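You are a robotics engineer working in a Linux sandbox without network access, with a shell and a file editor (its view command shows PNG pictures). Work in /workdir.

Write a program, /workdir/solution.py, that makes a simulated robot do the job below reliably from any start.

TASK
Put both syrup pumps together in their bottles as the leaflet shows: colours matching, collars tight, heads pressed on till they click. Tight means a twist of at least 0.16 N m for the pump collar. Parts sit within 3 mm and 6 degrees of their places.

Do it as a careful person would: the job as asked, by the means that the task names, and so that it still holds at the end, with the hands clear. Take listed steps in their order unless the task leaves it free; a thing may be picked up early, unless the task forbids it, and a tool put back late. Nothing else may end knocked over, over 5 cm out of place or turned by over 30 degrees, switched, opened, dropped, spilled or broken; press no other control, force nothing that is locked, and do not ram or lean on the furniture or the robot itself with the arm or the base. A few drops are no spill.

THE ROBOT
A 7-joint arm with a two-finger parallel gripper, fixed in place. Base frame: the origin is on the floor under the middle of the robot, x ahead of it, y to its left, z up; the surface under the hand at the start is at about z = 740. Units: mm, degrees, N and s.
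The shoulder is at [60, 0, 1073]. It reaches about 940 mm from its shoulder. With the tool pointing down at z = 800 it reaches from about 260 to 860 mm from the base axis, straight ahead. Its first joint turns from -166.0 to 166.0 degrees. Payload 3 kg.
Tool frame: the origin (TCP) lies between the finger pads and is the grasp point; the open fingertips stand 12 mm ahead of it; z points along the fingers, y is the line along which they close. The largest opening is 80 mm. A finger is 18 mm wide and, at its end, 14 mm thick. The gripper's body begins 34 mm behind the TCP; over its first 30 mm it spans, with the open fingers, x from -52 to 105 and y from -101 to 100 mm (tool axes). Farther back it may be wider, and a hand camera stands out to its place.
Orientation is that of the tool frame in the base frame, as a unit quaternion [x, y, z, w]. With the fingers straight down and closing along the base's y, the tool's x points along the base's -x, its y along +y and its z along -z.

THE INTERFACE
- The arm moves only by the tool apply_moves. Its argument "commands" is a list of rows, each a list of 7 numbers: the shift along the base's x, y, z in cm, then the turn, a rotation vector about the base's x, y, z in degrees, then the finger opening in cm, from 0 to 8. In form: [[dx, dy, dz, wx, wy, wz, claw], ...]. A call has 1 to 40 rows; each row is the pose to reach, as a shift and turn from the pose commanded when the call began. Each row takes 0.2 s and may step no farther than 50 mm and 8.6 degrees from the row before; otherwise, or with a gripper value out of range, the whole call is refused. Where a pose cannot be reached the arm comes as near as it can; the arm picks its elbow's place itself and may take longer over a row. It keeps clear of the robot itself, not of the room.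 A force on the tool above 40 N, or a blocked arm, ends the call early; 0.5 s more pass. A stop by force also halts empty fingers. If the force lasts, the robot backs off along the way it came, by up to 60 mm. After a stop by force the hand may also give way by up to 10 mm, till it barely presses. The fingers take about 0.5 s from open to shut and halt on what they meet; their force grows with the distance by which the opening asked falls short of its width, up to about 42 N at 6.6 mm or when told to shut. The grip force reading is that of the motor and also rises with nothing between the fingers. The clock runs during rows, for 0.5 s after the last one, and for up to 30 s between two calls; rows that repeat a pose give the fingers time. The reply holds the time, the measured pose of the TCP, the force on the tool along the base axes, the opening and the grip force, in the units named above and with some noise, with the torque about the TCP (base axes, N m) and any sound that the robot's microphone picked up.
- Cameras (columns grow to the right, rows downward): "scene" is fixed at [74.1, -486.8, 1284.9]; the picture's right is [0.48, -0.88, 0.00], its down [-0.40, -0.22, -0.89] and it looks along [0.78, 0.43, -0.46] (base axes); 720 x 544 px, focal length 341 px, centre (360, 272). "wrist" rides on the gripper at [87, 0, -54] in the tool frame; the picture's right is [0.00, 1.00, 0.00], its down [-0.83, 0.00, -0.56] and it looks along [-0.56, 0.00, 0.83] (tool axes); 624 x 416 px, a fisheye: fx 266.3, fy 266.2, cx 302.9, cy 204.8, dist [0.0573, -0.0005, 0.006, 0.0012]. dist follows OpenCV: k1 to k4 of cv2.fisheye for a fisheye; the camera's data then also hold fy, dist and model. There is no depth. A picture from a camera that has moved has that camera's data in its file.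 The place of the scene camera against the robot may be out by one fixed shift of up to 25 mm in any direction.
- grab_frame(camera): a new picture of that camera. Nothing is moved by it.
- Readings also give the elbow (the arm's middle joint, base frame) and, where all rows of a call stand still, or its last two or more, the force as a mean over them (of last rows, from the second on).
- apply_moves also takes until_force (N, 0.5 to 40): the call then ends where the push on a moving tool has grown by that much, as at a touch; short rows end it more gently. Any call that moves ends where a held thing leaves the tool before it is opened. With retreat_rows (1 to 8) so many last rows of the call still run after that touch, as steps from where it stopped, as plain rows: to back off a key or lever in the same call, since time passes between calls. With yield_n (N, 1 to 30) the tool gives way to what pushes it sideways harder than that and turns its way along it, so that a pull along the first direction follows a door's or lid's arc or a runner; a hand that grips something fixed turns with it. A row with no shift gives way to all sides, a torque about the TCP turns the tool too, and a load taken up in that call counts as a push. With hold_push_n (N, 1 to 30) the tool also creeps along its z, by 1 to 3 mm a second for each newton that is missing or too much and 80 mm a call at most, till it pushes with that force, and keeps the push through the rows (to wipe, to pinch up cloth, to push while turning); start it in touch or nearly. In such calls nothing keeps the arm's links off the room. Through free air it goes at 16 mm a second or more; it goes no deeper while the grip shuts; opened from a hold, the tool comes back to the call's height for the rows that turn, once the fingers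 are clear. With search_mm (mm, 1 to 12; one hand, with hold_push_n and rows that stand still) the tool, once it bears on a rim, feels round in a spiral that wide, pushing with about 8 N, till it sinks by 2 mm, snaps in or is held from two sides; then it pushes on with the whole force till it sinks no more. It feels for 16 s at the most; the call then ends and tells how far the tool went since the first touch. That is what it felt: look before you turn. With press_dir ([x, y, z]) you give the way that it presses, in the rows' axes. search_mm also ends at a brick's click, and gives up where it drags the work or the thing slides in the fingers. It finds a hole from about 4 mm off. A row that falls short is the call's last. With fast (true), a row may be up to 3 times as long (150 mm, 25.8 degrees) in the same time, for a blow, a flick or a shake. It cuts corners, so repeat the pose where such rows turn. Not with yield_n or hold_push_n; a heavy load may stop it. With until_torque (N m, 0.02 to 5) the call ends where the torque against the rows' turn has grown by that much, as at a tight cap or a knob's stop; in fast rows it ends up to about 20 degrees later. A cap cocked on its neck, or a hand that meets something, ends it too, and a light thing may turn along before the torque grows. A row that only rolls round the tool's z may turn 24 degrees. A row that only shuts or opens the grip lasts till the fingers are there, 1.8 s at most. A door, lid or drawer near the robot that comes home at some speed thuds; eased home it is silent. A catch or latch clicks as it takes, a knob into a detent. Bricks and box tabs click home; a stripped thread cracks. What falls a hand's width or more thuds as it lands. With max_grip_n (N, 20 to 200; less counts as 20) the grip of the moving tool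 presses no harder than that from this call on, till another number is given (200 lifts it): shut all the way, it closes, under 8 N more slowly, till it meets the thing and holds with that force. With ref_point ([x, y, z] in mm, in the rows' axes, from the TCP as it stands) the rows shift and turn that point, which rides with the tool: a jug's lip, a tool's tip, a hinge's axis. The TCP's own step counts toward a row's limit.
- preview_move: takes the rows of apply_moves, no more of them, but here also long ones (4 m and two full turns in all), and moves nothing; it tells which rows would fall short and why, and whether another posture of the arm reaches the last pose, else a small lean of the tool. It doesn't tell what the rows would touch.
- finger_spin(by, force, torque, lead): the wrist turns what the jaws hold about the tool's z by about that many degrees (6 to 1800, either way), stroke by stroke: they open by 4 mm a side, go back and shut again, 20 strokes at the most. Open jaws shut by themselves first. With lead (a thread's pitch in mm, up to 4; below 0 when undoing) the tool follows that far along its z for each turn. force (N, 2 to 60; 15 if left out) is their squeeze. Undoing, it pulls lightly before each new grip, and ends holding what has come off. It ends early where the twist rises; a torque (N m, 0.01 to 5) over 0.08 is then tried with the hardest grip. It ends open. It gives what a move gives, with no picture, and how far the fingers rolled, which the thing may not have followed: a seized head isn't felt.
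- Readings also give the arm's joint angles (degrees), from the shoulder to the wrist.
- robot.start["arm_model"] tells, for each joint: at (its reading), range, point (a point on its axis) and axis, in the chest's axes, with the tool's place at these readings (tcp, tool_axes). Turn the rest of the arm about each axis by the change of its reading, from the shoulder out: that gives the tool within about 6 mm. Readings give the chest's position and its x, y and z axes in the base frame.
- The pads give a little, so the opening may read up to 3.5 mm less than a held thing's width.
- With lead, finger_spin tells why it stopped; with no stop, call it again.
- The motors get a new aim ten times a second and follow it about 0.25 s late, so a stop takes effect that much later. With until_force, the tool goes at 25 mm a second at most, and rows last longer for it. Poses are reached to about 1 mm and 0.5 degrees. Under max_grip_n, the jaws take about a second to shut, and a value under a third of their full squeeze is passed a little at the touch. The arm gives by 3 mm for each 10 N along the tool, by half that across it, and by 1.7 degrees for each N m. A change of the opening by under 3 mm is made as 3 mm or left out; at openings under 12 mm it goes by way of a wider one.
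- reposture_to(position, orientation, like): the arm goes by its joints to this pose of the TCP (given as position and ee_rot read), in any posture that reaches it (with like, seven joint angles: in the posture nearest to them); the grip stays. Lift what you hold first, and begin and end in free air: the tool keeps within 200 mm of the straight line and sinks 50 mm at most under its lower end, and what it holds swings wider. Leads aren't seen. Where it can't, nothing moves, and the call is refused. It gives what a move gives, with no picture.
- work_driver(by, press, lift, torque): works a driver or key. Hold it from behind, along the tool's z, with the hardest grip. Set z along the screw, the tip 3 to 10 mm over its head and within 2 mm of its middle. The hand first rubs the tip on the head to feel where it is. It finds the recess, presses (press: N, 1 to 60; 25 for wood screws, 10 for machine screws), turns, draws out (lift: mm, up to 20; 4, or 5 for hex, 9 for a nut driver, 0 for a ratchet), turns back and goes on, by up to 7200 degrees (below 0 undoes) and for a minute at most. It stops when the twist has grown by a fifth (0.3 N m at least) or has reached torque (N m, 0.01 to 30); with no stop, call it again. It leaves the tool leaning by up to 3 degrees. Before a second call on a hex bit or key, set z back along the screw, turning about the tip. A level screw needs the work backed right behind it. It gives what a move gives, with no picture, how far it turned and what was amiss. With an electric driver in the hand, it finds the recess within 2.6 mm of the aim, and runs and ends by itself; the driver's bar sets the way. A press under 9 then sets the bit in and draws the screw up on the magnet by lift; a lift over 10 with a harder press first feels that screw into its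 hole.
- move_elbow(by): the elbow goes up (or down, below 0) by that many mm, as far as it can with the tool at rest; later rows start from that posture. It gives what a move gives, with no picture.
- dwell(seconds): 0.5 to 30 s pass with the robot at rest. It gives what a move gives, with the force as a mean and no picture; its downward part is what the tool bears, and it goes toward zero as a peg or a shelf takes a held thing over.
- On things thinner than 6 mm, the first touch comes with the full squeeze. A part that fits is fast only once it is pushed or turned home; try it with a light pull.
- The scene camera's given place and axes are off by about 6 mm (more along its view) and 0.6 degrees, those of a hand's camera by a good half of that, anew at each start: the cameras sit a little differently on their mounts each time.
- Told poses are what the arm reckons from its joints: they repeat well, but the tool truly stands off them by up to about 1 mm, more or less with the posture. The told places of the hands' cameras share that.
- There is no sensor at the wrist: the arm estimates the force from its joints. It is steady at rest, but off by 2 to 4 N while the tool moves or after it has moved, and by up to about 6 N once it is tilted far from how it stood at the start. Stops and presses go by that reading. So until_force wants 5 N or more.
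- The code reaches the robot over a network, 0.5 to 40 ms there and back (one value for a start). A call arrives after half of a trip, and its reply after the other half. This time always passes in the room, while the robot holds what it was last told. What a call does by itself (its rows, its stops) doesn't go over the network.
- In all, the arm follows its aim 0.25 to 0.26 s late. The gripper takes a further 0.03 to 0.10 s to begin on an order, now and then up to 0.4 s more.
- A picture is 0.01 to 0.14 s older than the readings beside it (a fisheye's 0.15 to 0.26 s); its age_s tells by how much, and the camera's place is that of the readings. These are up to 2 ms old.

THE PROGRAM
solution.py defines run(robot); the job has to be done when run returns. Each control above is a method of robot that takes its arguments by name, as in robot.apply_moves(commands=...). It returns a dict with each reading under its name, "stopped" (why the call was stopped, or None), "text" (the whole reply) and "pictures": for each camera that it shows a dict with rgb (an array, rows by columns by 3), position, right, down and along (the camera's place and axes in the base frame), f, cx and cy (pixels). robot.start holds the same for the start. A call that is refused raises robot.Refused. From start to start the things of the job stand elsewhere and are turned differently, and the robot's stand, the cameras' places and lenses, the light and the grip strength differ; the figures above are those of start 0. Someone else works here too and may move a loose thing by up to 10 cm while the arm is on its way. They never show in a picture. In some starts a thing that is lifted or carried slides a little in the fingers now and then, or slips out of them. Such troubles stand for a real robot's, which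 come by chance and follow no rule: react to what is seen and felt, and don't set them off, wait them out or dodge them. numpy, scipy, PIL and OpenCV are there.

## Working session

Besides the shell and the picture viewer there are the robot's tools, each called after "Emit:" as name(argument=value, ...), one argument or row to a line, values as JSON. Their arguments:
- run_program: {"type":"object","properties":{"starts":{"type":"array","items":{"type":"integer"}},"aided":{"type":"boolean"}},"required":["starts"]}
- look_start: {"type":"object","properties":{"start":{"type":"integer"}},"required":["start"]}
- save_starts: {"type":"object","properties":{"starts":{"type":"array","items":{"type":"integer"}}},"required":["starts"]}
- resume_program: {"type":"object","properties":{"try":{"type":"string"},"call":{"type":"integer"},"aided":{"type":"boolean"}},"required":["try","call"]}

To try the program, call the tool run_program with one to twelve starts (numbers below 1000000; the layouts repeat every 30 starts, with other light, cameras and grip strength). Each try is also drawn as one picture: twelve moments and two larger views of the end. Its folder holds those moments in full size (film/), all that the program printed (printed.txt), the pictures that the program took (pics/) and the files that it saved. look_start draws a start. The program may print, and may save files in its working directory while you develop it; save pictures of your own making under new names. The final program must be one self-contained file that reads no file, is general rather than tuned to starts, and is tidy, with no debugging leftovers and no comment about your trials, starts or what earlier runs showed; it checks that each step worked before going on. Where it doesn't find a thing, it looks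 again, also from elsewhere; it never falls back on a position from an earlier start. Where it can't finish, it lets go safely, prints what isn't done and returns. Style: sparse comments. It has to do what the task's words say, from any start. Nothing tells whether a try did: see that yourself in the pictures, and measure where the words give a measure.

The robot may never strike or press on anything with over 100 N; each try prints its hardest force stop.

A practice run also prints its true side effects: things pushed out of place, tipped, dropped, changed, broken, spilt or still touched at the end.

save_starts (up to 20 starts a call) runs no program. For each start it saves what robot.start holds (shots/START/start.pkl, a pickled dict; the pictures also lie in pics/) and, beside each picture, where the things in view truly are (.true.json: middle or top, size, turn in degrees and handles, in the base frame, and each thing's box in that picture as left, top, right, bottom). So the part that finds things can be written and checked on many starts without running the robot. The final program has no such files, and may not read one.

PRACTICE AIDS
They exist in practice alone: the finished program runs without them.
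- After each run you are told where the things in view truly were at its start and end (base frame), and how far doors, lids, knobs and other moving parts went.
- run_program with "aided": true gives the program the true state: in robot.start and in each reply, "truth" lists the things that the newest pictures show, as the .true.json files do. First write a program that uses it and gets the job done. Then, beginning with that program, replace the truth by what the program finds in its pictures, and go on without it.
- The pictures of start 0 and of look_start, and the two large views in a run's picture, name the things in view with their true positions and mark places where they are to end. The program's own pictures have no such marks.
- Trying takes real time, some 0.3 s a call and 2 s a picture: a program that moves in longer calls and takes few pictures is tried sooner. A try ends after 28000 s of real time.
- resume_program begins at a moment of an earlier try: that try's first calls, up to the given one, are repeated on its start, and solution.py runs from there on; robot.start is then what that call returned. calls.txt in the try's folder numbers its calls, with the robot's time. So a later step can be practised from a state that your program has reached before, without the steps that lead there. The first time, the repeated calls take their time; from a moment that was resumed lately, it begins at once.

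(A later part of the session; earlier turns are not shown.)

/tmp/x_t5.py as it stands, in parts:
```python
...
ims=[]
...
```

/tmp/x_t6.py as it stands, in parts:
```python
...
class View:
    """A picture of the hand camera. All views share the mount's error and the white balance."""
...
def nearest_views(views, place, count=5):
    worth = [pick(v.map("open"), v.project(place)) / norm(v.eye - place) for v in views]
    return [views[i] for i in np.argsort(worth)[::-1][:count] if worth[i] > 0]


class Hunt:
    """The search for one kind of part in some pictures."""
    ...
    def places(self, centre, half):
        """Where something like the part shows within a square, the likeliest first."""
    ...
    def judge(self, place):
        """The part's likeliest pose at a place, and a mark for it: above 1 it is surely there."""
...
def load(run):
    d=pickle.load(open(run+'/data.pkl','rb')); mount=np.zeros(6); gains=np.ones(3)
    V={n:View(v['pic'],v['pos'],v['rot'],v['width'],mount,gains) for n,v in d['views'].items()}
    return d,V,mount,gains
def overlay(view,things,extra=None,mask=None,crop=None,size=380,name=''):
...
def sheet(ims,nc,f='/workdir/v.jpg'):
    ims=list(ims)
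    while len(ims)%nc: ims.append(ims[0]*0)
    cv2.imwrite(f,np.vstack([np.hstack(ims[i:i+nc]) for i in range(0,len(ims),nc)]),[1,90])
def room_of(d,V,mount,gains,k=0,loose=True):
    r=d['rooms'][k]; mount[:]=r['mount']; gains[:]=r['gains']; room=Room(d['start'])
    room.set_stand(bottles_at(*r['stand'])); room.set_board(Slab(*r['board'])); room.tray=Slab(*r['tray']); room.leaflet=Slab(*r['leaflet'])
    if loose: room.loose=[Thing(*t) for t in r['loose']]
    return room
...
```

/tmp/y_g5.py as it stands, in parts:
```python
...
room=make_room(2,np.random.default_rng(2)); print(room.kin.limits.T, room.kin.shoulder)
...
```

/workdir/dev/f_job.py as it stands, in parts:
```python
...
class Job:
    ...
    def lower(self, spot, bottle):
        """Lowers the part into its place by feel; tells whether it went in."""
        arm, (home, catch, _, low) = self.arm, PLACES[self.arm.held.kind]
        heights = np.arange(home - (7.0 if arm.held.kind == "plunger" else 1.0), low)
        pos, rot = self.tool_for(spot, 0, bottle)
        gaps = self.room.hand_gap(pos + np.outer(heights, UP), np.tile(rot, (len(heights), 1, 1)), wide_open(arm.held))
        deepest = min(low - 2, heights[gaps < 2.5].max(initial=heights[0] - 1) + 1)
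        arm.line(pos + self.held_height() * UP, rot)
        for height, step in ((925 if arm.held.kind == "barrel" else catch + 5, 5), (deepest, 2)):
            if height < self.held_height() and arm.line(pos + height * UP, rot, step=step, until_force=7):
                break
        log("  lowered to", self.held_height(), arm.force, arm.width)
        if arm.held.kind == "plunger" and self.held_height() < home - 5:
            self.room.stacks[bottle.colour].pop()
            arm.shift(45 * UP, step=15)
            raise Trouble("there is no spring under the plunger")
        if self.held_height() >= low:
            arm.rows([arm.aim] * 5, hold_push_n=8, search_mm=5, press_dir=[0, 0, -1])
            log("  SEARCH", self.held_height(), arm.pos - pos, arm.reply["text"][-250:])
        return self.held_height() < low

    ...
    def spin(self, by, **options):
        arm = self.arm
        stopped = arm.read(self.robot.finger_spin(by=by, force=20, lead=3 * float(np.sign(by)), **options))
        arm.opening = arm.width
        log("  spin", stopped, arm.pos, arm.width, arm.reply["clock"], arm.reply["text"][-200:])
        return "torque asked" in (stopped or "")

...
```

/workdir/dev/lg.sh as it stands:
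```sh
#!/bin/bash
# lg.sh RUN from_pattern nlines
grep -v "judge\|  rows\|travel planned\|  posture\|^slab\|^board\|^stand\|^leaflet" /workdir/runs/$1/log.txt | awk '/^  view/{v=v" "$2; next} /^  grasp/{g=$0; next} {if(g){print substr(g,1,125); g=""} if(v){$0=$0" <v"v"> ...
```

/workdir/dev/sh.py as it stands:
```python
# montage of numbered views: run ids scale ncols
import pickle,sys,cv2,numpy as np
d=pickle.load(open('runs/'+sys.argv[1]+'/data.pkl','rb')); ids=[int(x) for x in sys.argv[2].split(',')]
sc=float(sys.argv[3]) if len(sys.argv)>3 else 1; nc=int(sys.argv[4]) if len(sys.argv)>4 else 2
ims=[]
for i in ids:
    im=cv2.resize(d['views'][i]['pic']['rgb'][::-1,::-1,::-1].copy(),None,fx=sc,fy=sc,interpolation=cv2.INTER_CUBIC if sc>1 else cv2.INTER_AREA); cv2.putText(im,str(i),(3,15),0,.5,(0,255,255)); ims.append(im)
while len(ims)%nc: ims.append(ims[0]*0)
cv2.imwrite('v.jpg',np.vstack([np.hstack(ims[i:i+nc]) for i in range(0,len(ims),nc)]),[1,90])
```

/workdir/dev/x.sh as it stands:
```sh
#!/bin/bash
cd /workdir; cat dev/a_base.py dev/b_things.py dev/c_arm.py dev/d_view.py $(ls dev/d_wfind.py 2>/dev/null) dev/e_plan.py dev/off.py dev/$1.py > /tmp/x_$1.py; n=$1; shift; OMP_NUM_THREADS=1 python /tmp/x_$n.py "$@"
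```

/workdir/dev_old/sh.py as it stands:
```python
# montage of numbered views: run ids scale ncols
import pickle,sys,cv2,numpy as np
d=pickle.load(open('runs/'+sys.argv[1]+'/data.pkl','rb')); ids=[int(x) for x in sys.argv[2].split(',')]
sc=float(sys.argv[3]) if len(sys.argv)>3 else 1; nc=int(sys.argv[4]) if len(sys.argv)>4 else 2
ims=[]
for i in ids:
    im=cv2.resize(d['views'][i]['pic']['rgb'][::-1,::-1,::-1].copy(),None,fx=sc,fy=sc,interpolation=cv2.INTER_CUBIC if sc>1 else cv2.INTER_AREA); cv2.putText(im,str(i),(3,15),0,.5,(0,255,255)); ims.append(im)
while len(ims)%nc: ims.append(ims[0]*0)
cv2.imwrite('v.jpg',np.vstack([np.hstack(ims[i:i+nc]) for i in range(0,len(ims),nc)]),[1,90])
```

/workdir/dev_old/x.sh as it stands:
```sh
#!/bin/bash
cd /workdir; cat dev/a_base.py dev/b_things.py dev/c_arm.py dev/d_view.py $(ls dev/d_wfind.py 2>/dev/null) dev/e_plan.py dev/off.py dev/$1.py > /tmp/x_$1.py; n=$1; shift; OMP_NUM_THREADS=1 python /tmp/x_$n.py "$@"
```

```bash
cd /workdir && sed -i 's/, arm.reply\["text"\]\[-200:\])/)/; s/, arm.reply\["text"\]\[-250:\])/, arm.reply["stopped"])/' dev/f_job.py && sed -i 's/\^leaflet"/^leaflet\\|^elbow\\|^chest\\|^fingers r\\|^strokes\\|^stopped"/' dev/lg.sh; dev/lg.sh 015_start0 '## head red' 40; echo ======; dev/lg.sh 015_start7 '## collar red' 40
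```

```text
## head red 595.8 call 222
 grasp red head cost 1.7 lean 0.0 h 18.0 open 52.0 [538.5 379.9 762.] [0. 0. -10.] [10. 0.2 0.]
 before grasp [3.2 5.3 -0.2] [-0. 0. -0.5] 0.80 1.00 err [0.7 0.3 -0.2] tilt 0 yaw 90.0 <v 61>
TROUBLE the red head is no longer where it was
## head red 603.5 call 226
found red head [540.4 385. 756.] [0. 0. 10.] 1.83 err [-0.6 0.1 0.] tilt 0 yaw 90.0 <v 62 63 64 65>
 grasp red head cost 2.6 lean 0.0 h 18.0 open 52.0 [540.4 385. 762.] [0. 0. -10.] [10. 0.1 0.]
 before grasp [1.2 0. -0.1] [0. 0. -0.1] 0.79 1.00 err [0.7 0.1 -0.1] tilt 0 yaw 90.0 <v 66>
 held [0.1 0. 18.4] [0. 0. -10.] 32.1
 in hand [-0.9 0.2 0.6] [-0.1 0.3 -0.3] 0.77 err [-0.5 0. -1.1] tilt 0 yaw -21.0 nominal err [-0.7 -0.9 -0.6] tilt 0 yaw -21.0 <v 67>
 stack [0.1 0.4 0.] 0.84 0.37
 lowered to 910.7 [1.2 -0.8 1.2] 32.1
 pressed 904.6 [-0.2 -1.1 10.9] True
 inspect red head [-0.4 0. -1.5] [0.9 -0.6 -0.4] 0.84 err [-0.6 0.1 -1.8] tilt 0 yaw -21.0 <v 68>
## head green 659.0 call 260
 grasp green head cost 1.9 lean 0.0 h 18.0 open 52.0 [539. 280.3 762.] [0. 0. -10.] [10. 0.2 0.]
 before grasp [3.4 4.9 -0.1] [0. 0. -0.6] 0.78 1.00 err [0.4 0.2 -0.1] tilt 0 yaw 90.0 <v 69>
TROUBLE the green head is no longer where it was
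## head green 666.1 call 264
found green head [541.4 285.4 756.] [0. 0. 10.] 1.82 err [-0.6 0.5 0.] tilt 0 yaw 90.0 <v 70 71 72 73>
 grasp green head cost 2.9 lean 0.0 h 18.0 open 52.0 [541.4 285.4 762.] [0. 0. -10.] [10. 0. 0.]
 before grasp [1.5 -0.2 -0.1] [0. 0. 0.] 0.77 1.00 err [0.9 0.3 -0.1] tilt 0 yaw 90.0 <v 74>
 held [-0.1 -0. 18.1] [0. 0. -10.] 32.1
 in hand [-1.1 0.2 0.4] [-0.1 0.2 -0.2] 0.77 err [-0.3 -0.4 -0.3] tilt 0 yaw -22.0 nominal err [-0.6 -1.5 0.] tilt 0 yaw -22.0 <v 75>
 stack [0. 0.3 0.] 0.91 0.37
 lowered to 912.6 [-0.8 -1. -0.7] 32.1
 pressed 904.6 [-1.2 -0.9 12.9] True
 inspect green head [-0.5 0.1 -1.8] [1. -1.2 -0.1] 0.85 err [-1.2 0.2 -1.2] tilt 1 yaw -22.0 <v 76>
======
## collar red 253.8 call 130
 grasp collar cost 1.7 lean 0.0 h 35.0 open 61.0 [670.2 379.3 779.] [0. 0. -10.] [-8.7 5. 0.]
 before grasp [0. 0.1 -0.] [-0. -0. 0.] 0.88 1.00 err [0. -0.8 0.5] tilt 0 yaw 90.0 <v 32>
 held [-0.3 0. 34.6] [-0. 0. -10.] 42.2
 in hand [0. -0.1 -0.3] [0. 0. 0.] 0.79 err [0. -0.4 -0.1] tilt 0 yaw 47.0 nominal err [0.1 -0.4 -0.4] tilt 0 yaw 47.0 <v 33>
 stack [0. -0.2 0.] 0.63 0.60
 lowered to 860.4 [-1.3 -0.3 0.6] 42.2
 spin None [542.7 100.7 891.4] 64.4 304.1 1, 8.1, -5.2, 138.6, 1.2, 33.6, 83.9]
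 spin the twist at the wrist rose to the torque asked for [542.2 100.7 889.] 64.4 341.0 74.0]
 inspect collar [-0. -0.1 -0.8] [0.1 -0. 0.] 0.88 err [-0.1 -0.3 -1.3] tilt 0 yaw 50.0 <v 34>
## collar green 343.4 call 146
 grasp collar cost 1.7 lean 0.0 h 35.0 open 61.0 [670.2 379.3 779.] [0. 0. -10.] [-7.1 7.1 0.]
 before grasp [-0.1 -0.2 -0.] [0. -0.1 0.] 0.96 1.00 err [0.2 -0.9 0.5] tilt 0 yaw 90.0 <v 35>
 held [-0.2 -0. 35.3] [0. 0. -10.] 41.2
 in hand [0.1 -0.1 -0.5] [0.2 0. 0.] 0.66 err [-0.7 -0.6 -0.] tilt 0 yaw 93.0 nominal err [-0.6 -0.6 -0.5] tilt 0 yaw 93.0 <v 36>
 SLID? [0.1 -0.1 -0.5] [0.2 0. 0.] 0.72 err [-0.7 -0.6 -0.] tilt 0 yaw 93.0
 stack [0.1 0.3 0.] 0.63 0.60
 lowered to 860.3 [-1. 0.7 0.5] 41.2
 spin None [580.2 -17.4 892.] 63.4 394.2 8, 11.6, -6.5, 133.4, 1.7, 35.0, 39.3]
 spin the twist at the wrist rose to the torque asked for [580.1 -17.3 890.3] 63.4 431.7 65.9]
 inspect collar [-0. -0. 4.7] [-0.1 -0. -0.] 0.16 err [2. -6.5 4.2] tilt 0 yaw 95.0 <v 37>
TROUBLE the collar is not on its bottle
## collar green 436.3 call 164
found collar [492.6 153.1 765.7] [5.2 8.5 0.8] 1.17 err [-47.4 46.1 -105.3] tilt 0 yaw 50.0 <v 38 39 40 41 42 43 44 45 46 47 48 49 50 51 52>
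TROUBLE there is no way to take the collar
```

```bash
cd /workdir && dev/lg.sh 015_start1 '## plunger green' 90
```

```text
## plunger green 396.7 call 194
 grasp green plunger cost 0.2 lean 0.0 h 42.0 open 29.0 [786.2 -231.9 791.] [0. 0. -10.] [-3.8 -9.2 0.]
 before grasp [0.3 0.4 -0.1] [0.1 -0. 0.] 0.79 1.00 err [0.5 0.5 -0.3] tilt 0 yaw 9.0 <v 67>
 held [-0.7 0. 41.6] [0. -0. -10.] 10.0
DROP stopped in row 7: the held thing left the tool; the commanded pose is now the measured one [760.1 33. 943.3] 0.0
TROUBLE the green plunger slipped out
## plunger green 412.1 call 203
found green plunger [770.6 10.5 755.8] [-2.2 9.7 -0.7] 1.60 err [-0.4 0.5 -0.2] tilt 95 yaw 13.0 <v 68 69 70 71>
 grasp green plunger cost 11.7 lean 80.0 h 41.3 open 29.0 [766.7 27.2 764.7] [0.5 -2.3 -9.7] [2.2 -9.5 2.4]
 before grasp [0.3 -0.2 -0.] [-0. -0. -0.2] 0.90 1.00 err [-0.1 0.2 -0.2] tilt 95 yaw 13.0 <v 72>
 held [39.3 0. 16.9] [-9.8 0. -1.7] 9.2
 in hand [-1.1 0.2 0.6] [-0.1 -0. 0.1] 0.82 err [-0.1 1.3 0.6] tilt 1 yaw 1.0 nominal err [-0.1 0.6 -0.4] tilt 1 yaw 1.0 <v 73>
 stack [-0.6 -0.6 0.] 0.89 0.38
 lowered to 868.7 [-0.6 0.3 0.3] 9.6
 inspect green plunger [-0.3 0.1 0.6] [-0.2 -0.5 0.] 0.93 err [0. 2.8 0.3] tilt 0 yaw 1.0 <v 74>
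## collar red 455.7 call 228
 grasp collar cost 9.5 lean -30.0 h 35.0 open 61.0 [719.5 530.6 779.] [4. 3. -8.7] [6.9 5.3 5.]
 before grasp [-0. -0. -0.] [-0. 0.1 0.] 0.95 1.00 err [-0.4 0.8 0.5] tilt 0 yaw 90.0 <v 75>
 held [-0. -0. 34.9] [-0. 0. -10.] 42.2
 in hand [0.3 0.2 0.1] [-0.1 0.2 -0.] 0.89 err [-0.6 0.1 0.2] tilt 0 yaw 82.0 nominal err [-0.6 0.3 0.3] tilt 0 yaw 82.0 <v 76>
 stack [-1.8 -3.7 0.] 0.64 0.57
 lowered to 860.0 [0.6 0. 0.7] 42.2
 spin None [759.5 203.3 891.3] 64.8 501.3 44.9, -18.4, 80.7, 16.1, 56.9, 45.7]
 spin the twist at the wrist rose to the torque asked for [759. 203.3 888.8] 64.4 540.5 46.9]
 inspect collar [0.1 -2.6 -2.2] [1.4 0.2 -0.] 0.64 err [1.6 1.8 -2.7] tilt 0 yaw 90.0 <v 77>
 MEND
 grasp collar cost 6.0 lean 0.0 h 37.0 open 61.0 [760.6 204.3 888.8] [-0. 0.3 -10.] [-6. 8. 0.2]
 before grasp [-0.6 -2.2 0.1] [-0.3 0.1 0.] 0.77 0.75 err [1. -0.4 -2.6] tilt 0 yaw 90.0 <v 78>
 held [0.4 0. 37.3] [0. -0. -10.] 41.8
 spin None [759.4 203.1 894.1] 64.4 591.1 44.1, 14.5, 80.7, -9.6, 56.6, -66.4]
 spin None [759.1 203.8 890.9] 63.3 612.1 4.4, -15.7, 81.0, 15.5, 56.5, 100.5]
 spin the twist at the wrist rose to the torque asked for [759.9 203.4 889.6] 62.5 638.0 46.9]
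 inspect collar [-0.1 -2.4 -1.3] [0.8 0.3 0.] 0.79 err [0.3 1.2 -0.8] tilt 0 yaw 82.0 <v 79>
## collar green 640.3 call 255
 grasp collar cost 9.4 lean 25.0 h 35.0 open 61.0 [719.5 530.6 779.] [3.4 2.6 -9.1] [-7.2 -5.5 -4.2]
 before grasp [0.5 0.5 0.] [0.1 -0. 0.] 0.91 1.00 err [-0. 1.1 0.5] tilt 0 yaw 90.0 <v 80>
 held [14.7 0. 31.5] [-4.2 0. -9.1] 41.8
 in hand [0.5 -0.3 -0.3] [0.2 0.2 -0.1] 0.79 err [-0.2 -0.1 0.4] tilt 0 yaw 53.0 nominal err [0.3 0.1 0.3] tilt 0 yaw 53.0 <v 81>
 stack [0.6 0.9 0.] 0.68 0.57
 lowered to 860.1 [-2.7 -2.8 0.7] 41.8
 inspect collar [0. 0.8 5.6] [-0.3 0.4 -0.] 0.81 err [-0.3 0.5 -0.9] tilt 0 yaw 55.0 <v 82>
 MEND
 grasp collar cost 2.4 lean 0.0 h 35.0 open 61.0 [637.8 225.6 894.6] [-0.1 -0.1 -10.] [-2.5 9.7 -0.]
 before grasp [-0.3 -0.1 -0.] [0.1 -0.1 0.] 0.91 0.89 err [-0.6 0.4 -0.9] tilt 0 yaw 55.0 <v 83>
 held [-0.3 -0. 34.6] [-0. 0. -10.] 41.4
 spin None [637.2 225.8 891.4] 63.3 704.2 25.9, -10.6, 111.2, 6.9, 43.8, 92.4]
 spin the twist at the wrist rose to the torque asked for [637.7 225.3 888.4] 63.3 742.9 22.0]
 inspect collar [0.1 0.6 -0.7] [-0.5 0.2 0.] 0.88 err [0.7 0.4 -1.2] tilt 0 yaw 58.0 <v 84>
## head red 745.2 call 279
 grasp red head cost 1.3 lean 0.0 h 18.0 open 52.0 [589.1 530.4 762.] [0. 0. -10.] [-10. 0.2 0.]
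 before grasp [-0.3 0.1 -0.1] [0. -0.2 0.7] 0.70 1.00 err [-1.2 0.4 -0.] tilt 0 yaw 90.0 <v 85>
 held [-0.1 -0. 17.3] [-0. -0. -10.] 32.2
 in hand [-0.7 0.1 0.8] [-0.1 0.8 0.2] 0.71 err [-0.2 0.8 -0.4] tilt 0 yaw 173.0 nominal err [-0.3 -0.1 0.6] tilt 0 yaw 173.0 <v 86>
 SLID? [-2. 0.2 1.6] [-0. 2. 0.3] 0.79 err [-0.1 2.2 -1.6] tilt 0 yaw 173.0
 stack [-0.9 -3.3 0.] 0.87 0.41
 lowered to 910.2 [-1. 0. 1.2] 32.2
 pressed 904.1 [-1.7 0.4 11.9] True
 inspect red head [-0.3 -0.1 -3.8] [-0.2 0.2 1.] 0.82 err [0.9 4.6 -3.9] tilt 1 yaw 173.0 <v 87>
 MEND
 grasp red head cost 1.7 lean 0.0 h 18.0 open 52.0 [760.1 207.7 920.2] [-0. -0. -10.] [-1.2 -9.9 0.]
 before grasp [-0.2 -0.6 0.] [-0.1 0.1 -0.2] 0.81 1.00 err [0.8 4. -3.9] tilt 1 yaw 173.0 <v 88>
 held [0.2 -0. 18.1] [0. -0. -10.] 32.2
 lowered to 902.2 [-0.9 0.9 0.3] 32.2
 pressed 901.1 [-7.2 -1.2 31.7] False
 inspect red head [-0.6 -0.1 -3.8] [-0.6 -0.4 0.5] 0.84 err [-0.4 3.7 -3.9] tilt 2 yaw 172.0 <v 89>
 MEND
 grasp red head cost 1.8 lean 0.0 h 18.0 open 52.0 [759.6 207.9 920.2] [0.1 -0.1 -10.] [-1.3 -9.9 0.1]
 before grasp [0.1 0. 0.] [-0.1 0. 0.5] 0.82 1.00 err [-0.5 3.7 -3.9] tilt 2 yaw 172.0 <v 90>
 held [0.5 0. 17.6] [-0. 0. -10.] 32.2
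 lowered to 902.4 [-0.3 0.3 -0.2] 32.2
 pressed 901.7 [-5.8 -1.3 30.5] False
 inspect red head [-0.3 -0.2 -4.] [-0.3 0. -0.1] 0.82 err [0.1 3.5 -4.] tilt 2 yaw 171.0 <v 91>
 MEND
 grasp red head cost 1.7 lean 0.0 h 18.0 open 52.0 [760.1 207.7 920.] [-0. -0.1 -10.] [-1.4 -9.9 0.1]
 before grasp [-0.3 0.1 0.] [-0.1 0. -0.8] 0.82 1.00 err [0. 3.6 -4.] tilt 2 yaw 171.0 <v 92>
 held [0.3 0. 17.7] [-0. 0. -10.] 32.2
 lowered to 902.5 [-1.2 0.5 0.7] 32.2
 pressed 901.7 [-5.4 -1.5 31.7] False
 inspect red head [-0.2 -0.2 -3.7] [-0.8 0.1 0.8] 0.84 err [-0. 3.6 -3.9] tilt 2 yaw 172.0 <v 93>
 MEND
 grasp red head cost 1.7 lean 0.0 h 18.0 open 52.0 [760.2 207.8 920.3] [-0. -0.1 -10.] [-1.2 -9.9 0.1]
 before grasp [0.1 -0.4 0.] [-0.1 0.1 -0.5] 0.82 1.00 err [0.2 3.3 -3.9] tilt 2 yaw 172.0 <v 94>
 held [0.1 -0. 18.1] [0. 0. -10.] 32.2
 lowered to 902.7 [-1.4 0.6 0.7] 32.2
 pressed 901.4 [-7.3 -1.2 31.7] False
TROUBLE the red head does not sit right
```

```bash
cd /workdir && dev/lg.sh 015_start1 '.' 62 150 | grep -v "before grasp\| held \|lowered"; python - <<'E'
import pickle,numpy as np
for r in ('015_start1','015_start7'):
    d=pickle.load(open(f'runs/{r}/data.pkl','rb')); print(d['rooms'][0]['stand'],d['rooms'][0]['mount']); last={}
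    for i,v in d['views'].items():
        for t in v['truth']:
            if any(k in t['name'] for k in('stand','tray','board','leaflet')):
                k=(t['centre'],t['yaw'])
                if last.get(t['name'])!=k: print(i,t['name'],k)
                last[t['name']]=k
E
grep -A12 "lowered to 860.3" runs/015_start7/log.txt | grep -v "^chest\|^elbow" | cut -c1-170
```

```text
mount [3.7 49.3 -29.2 -0.6 0.2 0.8] (np.float32(0.77462995), np.float64(0.9941305942766001)) <v 0 1 2 3 4 5 6 7 8 9>
found red head [589.1 530.4 756.] [0. 0. 10.] 1.77 err [-0.9 0.1 0.] tilt 0 yaw 90.0 <v 10 11 12 13 14 15>
found green head [589.7 430.8 756.] [0. 0. 10.] 1.40 err [-0.3 1.3 0.] tilt 0 yaw 90.0
found collar [719.6 430.8 760.5] [0. 0. 10.] 1.72 err [-0.4 0.8 0.5] tilt 0 yaw 90.0
found collar [719.5 530.6 760.5] [0. 0. 10.] 1.71 err [-0.5 0.6 0.5] tilt 0 yaw 90.0
found barrel [631.4 -86. 760.2] [9.4 -3.2 0.9] 1.69 err [0.4 0. -0.8] tilt 85 yaw 70.0
found barrel [717.4 -202.6 760.1] [-9.1 4.1 1.] 1.51 err [0.4 0.4 0.1] tilt 85 yaw -117.0
found red plunger [775.1 -182.5 773.8] [0. 0. 10.] 1.71 err [0.1 0.5 -0.2] tilt 0 yaw 102.0
found green plunger [786.2 -231.9 773.8] [0. 0. 10.] 1.58 err [0.2 0.1 -0.2] tilt 0 yaw 9.0
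found spring [643.9 -148.3 764.] [0. 0. 10.] 1.50 err [-0.1 0.7 0.] tilt 0 yaw 179.0
## barrel red 132.2 call 53 <v 16 17 18 19 20 21>
 grasp barrel cost 9.0 lean 70.0 h -14.8 open 41.6 [688.4 -189.4 764.8] [2.3 -1. -9.7] [8.8 -4. 2.5]
 in hand [-0. 0.1 -0.7] [0. 0.4 -0.] 0.78 err [0.1 1.1 1.] tilt 0 yaw 166.0 nominal err [0.2 2.2 0.8] tilt 0 yaw 166.0 <v 23>
 stack [0. 0.5 0.] 0.47 0.20
 inspect barrel [-0.5 0.1 0.3] [-0. -0.1 0.] 0.78 err [-0.5 0.7 0.3] tilt 0 yaw 159.0 <v 24>
## barrel green 160.5 call 69
 grasp barrel cost 10.1 lean 60.0 h -14.5 open 41.6 [661.8 -95.7 768.8] [-4.2 0.5 -9.] [-8.4 3.4 4.1]
 in hand [0. 0.2 -0.5] [-0.1 -0.5 0.] 0.83 err [-0.4 0.9 0.3] tilt 1 yaw 165.0 nominal err [-0.2 1. 0.1] tilt 1 yaw 165.0 <v 26>
 stack [-0.1 -0.2 0.] 0.79 0.60
 inspect barrel [0.9 -0.2 -0.] [-0.1 0.2 0.] 0.83 err [-0.5 0.5 -0.] tilt 0 yaw 163.0 <v 27>
## spring red 194.6 call 87
 grasp spring cost 3.0 lean 0.0 h 29.0 open 33.4 [643.9 -148.3 778.] [0. 0. -10.] [-7.9 6.1 0.]
 in hand [0.4 0. 0.3] [-0. 0.1 0.] 0.55 err [-0.3 0.2 0.] tilt 0 yaw -116.0 nominal err [0. 0.4 0.3] tilt 0 yaw -116.0 <v 29>
 stack [0.3 0.1 0.] 0.81 0.59
 inspect spring 0.060 err [-1. 0.6 0.] tilt 0 yaw -115.0 <v 30>
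## spring green 221.4 call 103
found spring [502.2 -81.4 755.] [0. 0. 10.] 1.30 err [0.2 0.6 0.] tilt 0 yaw 89.0 <v 31 32 33 34 35 36 37 38 39 40 41 42 43 44 45 46 47 48 49 50 51 52
 grasp spring cost 2.4 lean 10.0 h 27.0 open 33.4 [502.2 -81.4 767.] [-1.7 0.2 -9.8] [9.8 -1.3 -1.7]
 in hand [-0.3 0. -0.1] [-0. -0.1 0.] 0.63 err [0.5 0.1 -0.6] tilt 0 yaw 67.0 nominal err [0.7 0. -0.8] tilt 0 yaw 67.0 <v 62>
 stack [-0. -0.1 0.] 0.81 0.61
 inspect spring 0.029 err [-0.5 -0.3 0.] tilt 0 yaw 67.0 <v 63>
## plunger red 375.2 call 180
 grasp red plunger cost 0.2 lean 0.0 h 42.0 open 29.0 [775.1 -182.5 791.] [0. 0. -10.] [7.1 -7.1 0.]
 in hand [-1.6 0.2 0.3] [-0.1 -1. -0.] 0.85 err [-0.3 2. -0.9] tilt 0 yaw 95.0 nominal err [0.5 1.1 -0.6] tilt 0 yaw 95.0 <v 65>
 stack [-1.6 -3.8 0.] 0.82 0.61
 inspect red plunger [-0.1 0. -1.6] [4.4 -1.7 0.] 0.66 err [-0.5 2.9 -1.9] tilt 0 yaw 94.0 <v 66>
## plunger green 396.7 call 194
 grasp green plunger cost 0.2 lean 0.0 h 42.0 open 29.0 [786.2 -231.9 791.] [0. 0. -10.] [-3.8 -9.2 0.]
TROUBLE the green plunger slipped out
## plunger green 412.1 call 203
found green plunger [770.6 10.5 755.8] [-2.2 9.7 -0.7] 1.60 err [-0.4 0.5 -0.2] tilt 95 yaw 13.0 <v 68 69 70 71>
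 grasp green plunger cost 11.7 lean 80.0 h 41.3 open 29.0 [766.7 27.2 764.7] [0.5 -2.3 -9.7] [2.2 -9.5 2.4]
(array([697.86964086, 214.2020064 ]), np.float64(170.16361144742132)) [ 0.36902797  4.92565297 -2.92259832 -0.06363066  0.01511195  0.08299997]
0 syrup stand ([698.0, 214.0, 803.0], 170.0)
0 syrup pump leaflet ([388.0, 190.0, 873.0], 92.0)
3 drying board ([672.0, -91.0, 782.0], 89.0)
5 pump tray ([660.0, 480.0, 746.0], 90.0)
79 syrup stand ([699.0, 214.0, 803.0], 170.0)
84 syrup stand ([699.0, 215.0, 803.0], 170.0)
(array([561.45151149,  41.61710538]), np.float64(-72.58953582384332)) [ 2.92856178 -5.84886804  5.15837549 -0.02946312  0.40648652  0.09166888]
0 syrup stand ([562.0, 42.0, 803.0], -72.0)
0 syrup pump leaflet ([334.0, 71.0, 873.0], 90.0)
3 drying board ([610.0, -250.0, 782.0], 90.0)
5 pump tray ([610.0, 330.0, 746.0], 90.0)
37 syrup stand ([559.0, 48.0, 803.0], -72.0)
  lowered to 860.3 [-1.   0.7  0.5] 41.2
  spin None [580.2 -17.4 892. ] 63.4 394.2 8, 11.6, -6.5, 133.4, 1.7, 35.0, 39.3]
fingers rolled: 360.0
strokes: 3
  spin the twist at the wrist rose to the torque asked for [580.1 -17.3 890.3] 63.4 431.7 65.9]
fingers rolled: 315.0
strokes: 4
stopped: the twist at the wrist rose to the torque asked for
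```

```bash
cd /workdir && grep -v "^chest\|^elbow\|^fingers\|^strokes" runs/015_start7/log.txt | grep -A7 "580.1 -17.3" | cut -c1-170; sed -n 150,166p runs/015_start7/calls.txt | cut -c1-200; python dev/sh.py 015_start7 34,36,37,38 0.8 2
```

```text
  spin the twist at the wrist rose to the torque asked for [580.1 -17.3 890.3] 63.4 431.7 65.9]
stopped: the twist at the wrist rose to the torque asked for
  rows 2  [580.1 -17.3 890.3] off [0. 0. 0.] F [0.3 1.7 0.3] w 59.4 t 432.8  
  rows 3  [579.7 -16.9 930.1] off [-0.1 -0.3 -0.2] F [ 0.6 -0.4  0. ] w 59.4 t 433.9  
  view 37 real 792
  inspect collar [-0.  -0.   4.7] [-0.1 -0.  -0. ] 0.16 err [ 2.  -6.5  4.2] tilt 0 yaw 95.0
TROUBLE the collar is not on its bottle
  rows 2  [579.8 -16.9 930. ] off [ 0.  -0.2 -0.2] F [ 0.6 -0.4 -0. ] w 67.3 t 435.4  
  rows 2  [579.8 -16.8 934.9] off [ 0.  -0.1 -0.3] F [ 0.9  0.3 -1.2] w 67.3 t 436.3  
## collar green 436.3 call 164
--
  rows 13  [580.1 -17.3 910.3] off [0.1 0.2 0.3] F [-0.9  0.4 -0.7] w 67.3 t 447.1  
  travel planned [ -2.   9.  -0. 133.  -0.  38. -75.] got [-10.  10.   8. 133.  -2.  38. -74.] gap [76.5]
  view 40 real 810
  rows 13  [580.3 -17.5 910.1] off [0.3 0.  0.1] F [-1.1  0.7 -0.3] w 67.3 t 450.5  
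  travel planned [  -2.    9.   -0.  133.   -0.   38. -160.] got [ -17.   10.   15.  133.   -4.   38. -157.] gap [76.2]
  view 41 real 816
     judge collar [555.2 -63.2 760.6] [-2.9  9.5  1.2] 0.56 0.97
     judge collar [550.5 -57.5 760.5] [ 0.  0. 10.] 0.53 0.92
150 350.9 s apply_moves
151 352.1 s apply_moves
152 353.4 s apply_moves
153 356.9 s apply_moves
154 357.0 s grab_frame
155 359.2 s apply_moves
156 362.1 s apply_moves
157 366.2 s apply_moves
158 394.2 s finger_spin
159 431.7 s finger_spin
160 432.8 s apply_moves
161 433.9 s apply_moves
162 434.1 s grab_frame
163 435.4 s apply_moves
164 436.3 s apply_moves
165 440.2 s apply_moves
166 440.3 s grab_frame
```

View /workdir/v.jpg

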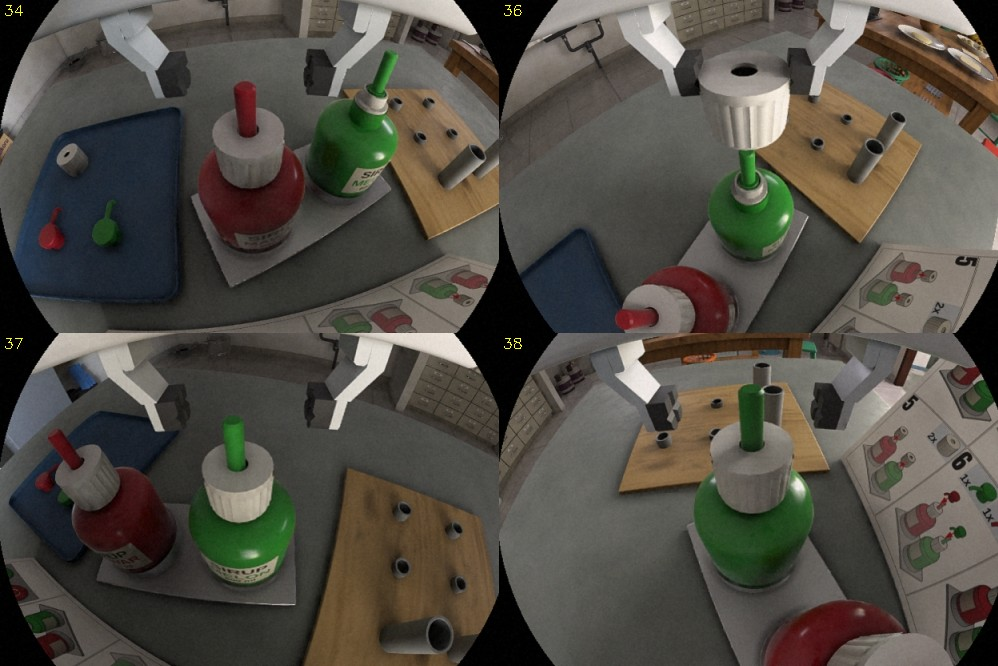

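```bash
cd /workdir && dev/lg.sh 015_start2 '## barrel red' 75 190 | grep -v " held "; grep -B3 -A3 "^DROP" runs/015_start2/log.txt | cut -c1-200
```

```text
## barrel red 62.5 call 34
 grasp barrel cost 14.6 lean 75.0 h -25.0 open 41.6 [740.9 -10.6 764.9] [1.5 -2.1 -9.7] [5.7 -7.8 2.6]
 before grasp [-0.2 -0.3 -0.2] [0. 0. -0.1] 0.83 1.00 err [-0.2 -1. -0.9] tilt 88 yaw 40.0 <v 14>
 in hand [0.1 -0.1 0.3] [0.1 0.3 -0.2] 0.88 err [-0.2 0.9 0.1] tilt 0 yaw -173.0 nominal err [-0.4 0.8 0.3] tilt 0 yaw -173.0 <v 15>
 stack [0. 0. 0.] 0.00 0.00
 lowered to 896.8 [0.2 -0.3 0.4] 22.8
 inspect barrel [0.3 0. -0.1] [0. -0. -0.] 0.79 err [-0.1 0.5 -0.1] tilt 0 yaw -173.0 <v 16>
## barrel green 121.2 call 50
 grasp barrel cost 13.7 lean 85.0 h -23.0 open 41.6 [739.7 -9. 763.5] [0.5 -0.7 -10.] [5.9 -8. 0.9]
 before grasp [0.8 0.7 -0.] [0.1 0. -1.7] 0.63 1.00 err [-1.3 -0.7 -0.5] tilt 90 yaw -144.0 <v 17>
 in hand [-0.3 0.1 1.2] [0. 1.1 -0.1] 0.89 err [-0.4 0.8 -0.] tilt 3 yaw -158.0 nominal err [-0.4 0.5 -0.2] tilt 3 yaw -158.0 <v 18>
 stack [0. 0. 0.] 0.00 0.00
 lowered to 899.1 [0.5 -1.7 0.6] 22.6
 inspect barrel [0.3 0.2 -0.6] [-0.1 -0. 0.] 0.60 err [-0.2 -0.5 -0.6] tilt 0 yaw -158.0 <v 19>
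## spring red 148.7 call 64
 grasp spring cost 1.5 lean 5.0 h 27.0 open 33.4 [576.5 -153.7 776.] [-0.9 0.1 -10.] [9.9 -1.3 -0.9]
 before grasp [0.5 0.6 -0.] [0. 0. 0.] 0.69 1.00 err [1. -0.1 -0.] tilt 0 yaw -71.0 <v 20>
 in hand [-0.2 -0. 0.1] [0. -0.1 -0.] 0.87 err [0.2 -1.1 -0.1] tilt 0 yaw -109.0 nominal err [0.3 -1.2 -0.] tilt 0 yaw -109.0 <v 21>
 stack [0.7 -0.4 0.] 0.81 0.62
 lowered to 865.5 [2.8 -1.2 1.] 14.6
 inspect spring 0.050 err [-0.4 -0.5 0.] tilt 0 yaw -110.0 <v 22>
## spring green 173.3 call 78
 grasp spring cost 1.5 lean 0.0 h 27.0 open 33.4 [678.2 -204.6 776.] [0. 0. -10.] [-8.7 5. 0.]
 before grasp [-0.2 0. -0.] [0. -0. 0.] 0.51 0.60 err [-0. -0.5 -0.] tilt 0 yaw 74.0 <v 23>
TROUBLE the spring slipped out
## spring green 190.3 call 87
found spring [604.3 -57.6 755.9] [8.1 5.9 0.2] 1.96 err [0.3 -0.6 -0.1] tilt 90 yaw 126.0 <v 24 25 26 27>
 grasp spring cost 14.1 lean 55.0 h 27.2 open 33.4 [613.9 -50.5 766.2] [-4.5 -3.3 -8.3] [-6.7 -4.9 5.6]
 before grasp [0.1 -0.1 -0.] [0. -0. -0.6] 0.62 1.00 err [0.4 -0.6 -0.1] tilt 90 yaw 126.0 <v 28>
 in hand [-0.7 0. -0.6] [-0. -0.2 0.] 0.82 err [0.3 0.6 0.2] tilt 179 yaw 166.0 nominal err [0.4 0.8 -0.8] tilt 179 yaw 166.0 <v 29>
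 stack [0. 0.9 0.] 0.90 0.45
 lowered to 868.0 [1.8 -0.2 1.4] 14.6
 inspect spring 0.004 err [1.5 -1.6 0.] tilt 180 yaw 158.0 <v 30>
## plunger red 235.1 call 113
 grasp red plunger cost 0.4 lean 0.0 h 42.0 open 29.0 [784.3 -238.3 791.] [0. 0. -10.] [1.3 -9.9 0.]
 before grasp [-0.2 -0.5 -0.1] [0.2 0. 0.] 0.88 1.00 err [0.1 -0.8 -0.3] tilt 0 yaw 175.0 <v 31>
 inspect red plunger [0.1 -0.2 10.9] [0.8 0.4 -0.] 0.26 err [14.8 101.9 156.6] tilt 95 yaw 126.0 <v 32>
TROUBLE the red plunger is not on its bottle
## plunger red 253.1 call 125
found red plunger [781.4 38.4 747.1] [-8.2 -5.7 -0.8] 1.73 err [0.4 -0.6 0.1] tilt 95 yaw 126.0 <v 33 34 35 36>
 grasp red plunger cost 12.2 lean -80.0 h 41.2 open 29.0 [750.5 -252. 764.8] [2.5 0.2 -9.7] [-9.6 -0.8 -2.5]
 MOVE [774.4 32. 756.8] 11.0 [758.4 -252.5 766.3]
 before grasp [0.5 0.6 0.] [-0.1 0.1 -0.1] 0.92 1.00 err [0.9 0. 0.1] tilt 95 yaw 126.0 <v 37>
found red plunger [768.8 -248.6 756.5] [-9.9 -1. -0.7] 1.85 err [-0.2 -0.6 0.5] tilt 95 yaw 98.0 <v 38 39>
 grasp red plunger cost 11.6 lean -75.0 h 41.3 open 29.0 [751.7 -250.3 765.3] [3.2 0.3 -9.5] [-9.4 -0.9 -3.2]
 before grasp [0.2 0.6 0.] [-0. 0.1 0.1] 0.88 1.00 err [0. -0.1 0.5] tilt 95 yaw 98.0 <v 40>
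 in hand [-0.7 -0.1 -0.6] [0. 0.5 0.] 0.61 err [-0.2 -1.5 -0.5] tilt 4 yaw -12.0 nominal err [-0.2 -0.4 0.1] tilt 4 yaw -12.0 <v 41>
 SLID? [-1.2 -0.1 3.3] [0. 4.1 -0.] 0.85 err [-0.4 0.6 -2.] tilt 4 yaw -12.0
 stack [-0. -0.3 0.] 0.89 0.21
 lowered to 866.2 [1.4 -0.9 2.4] 9.7
 inspect red plunger [0.3 -0.5 3.6] [4.1 -0.1 -0.] 0.70 err [-0.1 -1.8 3.2] tilt 0 yaw -12.0 <v 42>
 MEND
 grasp red plunger cost 1.9 lean 0.0 h 42.0 open 29.0 [795.8 137.9 913.4] [0. 0.7 -10.] [0.1 10. 0.7]
 before grasp [-0.3 5. 0.] [0.2 -0. 0.] 0.79 0.86 err [-0.5 3.2 3.3] tilt 0 yaw -12.0 <v 43>
TROUBLE the red plunger is no longer where it was
## plunger red 331.9 call 170
TROUBLE the red plunger is not to be found <v 44 45 46 47 48 49 50 51 52 53 54 55 56 57 58 59 60 61 62 63 64 65 66 67 68 69 70 71 72 73 74 75 76 77 78 79 80 81 82 83 84 85 86 87 88 89 90 91 
  rows 2  [ 678.1 -205.1  775.9] off [ 0.1 -0.4 -0.1] F [ 2.1 -0.   1.5] w 14.5 t 184.6  
  held [ 0.3  0.  27. ] [  0.   0. -10.] 14.5
  rows 4  [ 677.6 -204.7  845.8] off [-0.4  0.1 -0.2] F [ 1.5  0.7 -1. ] w 14.5 t 185.9  
DROP stopped in row 8: the held thing left the tool; the commanded pose is now the measured one [ 693.8   60.3 1010.3] 0.0
TROUBLE the spring slipped out
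  rows 2  [ 693.9   59.8 1010.5] off [ 0.1 -0.5  0.2] F [1.6 0.9 0.3] w 8.0 t 189.4  
  rows 2  [ 693.9   60.  1014.7] off [ 0.1 -0.2 -0.6] F [ 2.2  0.5 -1.1] w 8.0 t 190.3  
--
  rows 2  [ 784.6 -238.7  791.3] off [0.3 0.  0.2] F [1.8 0.8 1. ] w 10.3 t 243.9  
  held [ 0.2  0.  42.5] [  0.  -0. -10.] 10.3
  rows 4  [ 784.5 -238.7  860.8] off [ 0.1  0.  -0.4] F [ 2.  -0.1 -1.4] w 10.3 t 245.3  
DROP stopped in row 11: the held thing left the tool; the commanded pose is now the measured one [804.5 103.2 985.4] 0.0
  rows 2  [804.2 103.5 985.4] off [-0.3  0.3  0. ] F [1.1 0.1 0.1] w 32.0 t 249.0  
  rows 4  [ 804.3  103.6 1025.5] off [0.2 0.3 0.1] F [ 2.5 -0.7 -2.1] w 32.0 t 250.3  
  view 32 real 437
```

```bash
cd /workdir; cat > dev/t6.py <<'E'
d,V,mount,gains=load('runs/015_start1'); room=room_of(d,V,mount,gains)
p=np.array([502.2,-81.4,755.]); vs=[V[i] for i in range(3,14)]
h=Hunt(room,vs,'spring',None); P=h.places(room.board.centre,320); print(np.array(P)); print(h.judge(p)[0])
nv=nearest_views(vs,p)[:4]; ims=[overlay(v,[],crop=(p,60),size=300,name=str(3+vs.index(v))) for v in nv]
for v in nv:
    w=View(dict(v.lens,rgb=np.dstack([np.nan_to_num(h.images[v]*200,nan=30).astype(np.uint8)]*3)),v.pos,v.rot,v.width,mount,gains); ims.append(overlay(w,[],crop=(p,60),size=300))
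sheet(ims,4)
E
dev/x.sh t6; grep "judge spring" runs/015_start1/log.txt | cut -c1-100 | awk '{printf "%s | ", $0} END{print ""}' | sed 's/  */ /g; s/judge spring//g' | cut -c1-2500
```

```text
[[ 830.1   -6.2  750.7]
 [ 831.6  -62.2  747.7]
 [ 823.1 -107.7  756.7]
 [ 824.6  -81.2  756.7]
 [ 502.6  -81.2  749. ]
 [ 515.1   26.3  747.7]
 [ 515.6   17.8  747.7]
 [ 821.6 -161.7  756.7]]
     judge spring [506.7 -75.3 748.4] [7.5 6.6 0.9] 0.20 0.64
     judge spring [502.2 -81.6 755. ] [ 0.  0. 10.] 0.21 0.97
0.9713942340525997
  [ 652.4 -145.8 755.6] [ 9.8 2.1 -0.8] 0.36 0.94 |  [ 643.9 -148.3 764. ] [ 0. 0. 10.] 0.52 1.50 |  [827.8 -8.1 752.4] [ 0.3 10. -0.4] 0.23 0.67 |  [827.4 -67.3 752.5] [ 0.2 10. -0.1] 0.23 0.71 |  [ 826.1 -115.9 752.9] [-0.6 9.9 0.8] 0.21 0.54 |  [826.6 -95.7 753. ] [ 0.3 10. -0.1] 0.20 0.52 |  [506.8 -74.8 747.4] [7.6 6.2 1.8] 0.19 0.61 |  [502.2 -81.6 755. ] [ 0. 0. 10.] 0.22 0.98 |  [517.1 18.9 750.3] [-0.6 9.9 -1.1] 0.19 0.59 |  [509.7 -88.4 745. ] [9.8 0.2 1.8] 0.21 0.73 |  [502. -80.5 755. ] [ 0. 0. 10.] 0.21 1.01 |  [828.9 -60.4 751.2] [ 0.2 10. 0.1] 0.20 0.57 |  [828.7 -51.6 755. ] [ 0. 0. 10.] 0.12 0.46 |  [830.9 9.4 748.2] [ 0.1 10. -0. ] 0.20 0.62 |  [ 563.7 -460.7 747.6] [-9.7 2. 1.3] 0.29 0.64 |  [ 566. -453.2 744.1] [-9.7 1.7 1.7] 0.29 0.63 |  [ 825.7 -122. 753.5] [ 0.3 10. -0.2] 0.24 0.69 |  [ 714.3 -238.1 748.8] [10. -0.2 -0.3] 0.22 0.64 |  [828. -4.5 752.8] [ 0.1 10. 0. ] 0.22 0.56 |  [827.6 -55.3 751.8] [ 0.7 9.9 -0.9] 0.21 0.58 |  [ 827.1 -119.5 744.8] [ 0.5 10. 0.8] 0.17 0.61 |  [ 554.7 -456.7 747.2] [ 9.9 0.5 -1. ] 0.12 0.31 |  [ 580.2 -459.9 755. ] [ 0. 0. 10.] 0.11 0.41 |  [ 708.9 -240.1 744.8] [10. -0.1 -0.2] 0.20 0.33 |  [507.1 -76.9 747.7] [8.3 5.4 1.2] 0.22 0.69 |  [503.2 -82.2 755. ] [ 0. 0. 10.] 0.26 0.85 |  [640.7 54.8 746.6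] [ 9.9 -0.2 -1.1] 0.26 0.87 |  [641.4 54.8 746.6] [ 9.9 -0.2 -1.1] 0.25 0.88 |  [814. 49.4 743.4] [-9.8 1.7 1.1] 0.25 0.88 |  [808.5 51.2 755. ] [ 0. 0. 10.] 0.19 0.62 |  [681.7 54.2 747.6] [10. -0.1 -0.9] 0.22 0.76 |  [671.1 53.2 755. ] [ 0. 0. 10.] 0.13 0.50 |  [ 594.2 -611. 748.3] [-0.5 10. -0.3] 0.20 0.64 |  [ 594.5 -601.8 755. ] [ 0. 0. 10.] 0.27 0.89 |  [ 578.8 -606.8 755. ] [ 0. 0. 10.] 0.20 0.58 |  [801.8 53. 751.6] [10. -0.2 0.1] 0.21 0.52 |  [815.4 52.8 755. ] [ 0. 0. 10.] 0.16 0.48 |  [658.6 55.7 751.8] [10. -0.2 0. ] 0.16 0.47 |  [648.8 56.1 755. ] [ 0. 0. 10.] 0.10 0.41 |  [597.7 56.2 751.9] [10. -0.2 0. ] 0.28 0.79 |  [827.3 -68.2 752.2] [ 0.4 10. -0.3] 0.25 0.58 |  [827. -97.9 751.7] [ 0.1 10. -0. ] 0.24 0.57 |  [828.4 -6.7 752.2] [ 0.1 10. -0. ] 0.22 0.57 |  [ 700.7 -237.4 749.9] [10. -0.1 -0.1] 0.22 0.66 |  [514.5 -68.4 748. ] [-0.1 10. -0.8] 0.22 0.72 |  [614.2 56.5 745.7] [10. -0.2 -0.1] 0.18 0.59 |  [602.8 57.7 755. ] [ 0. 0. 10.] 0.12 0.40 |  [508.1 -79.2 743.7] [10. 0.7 0.4] 0.25 0.72 |  [502.2 -81.4 755. ] [ 0. 0. 10.] 0.35 1.30 | 
```

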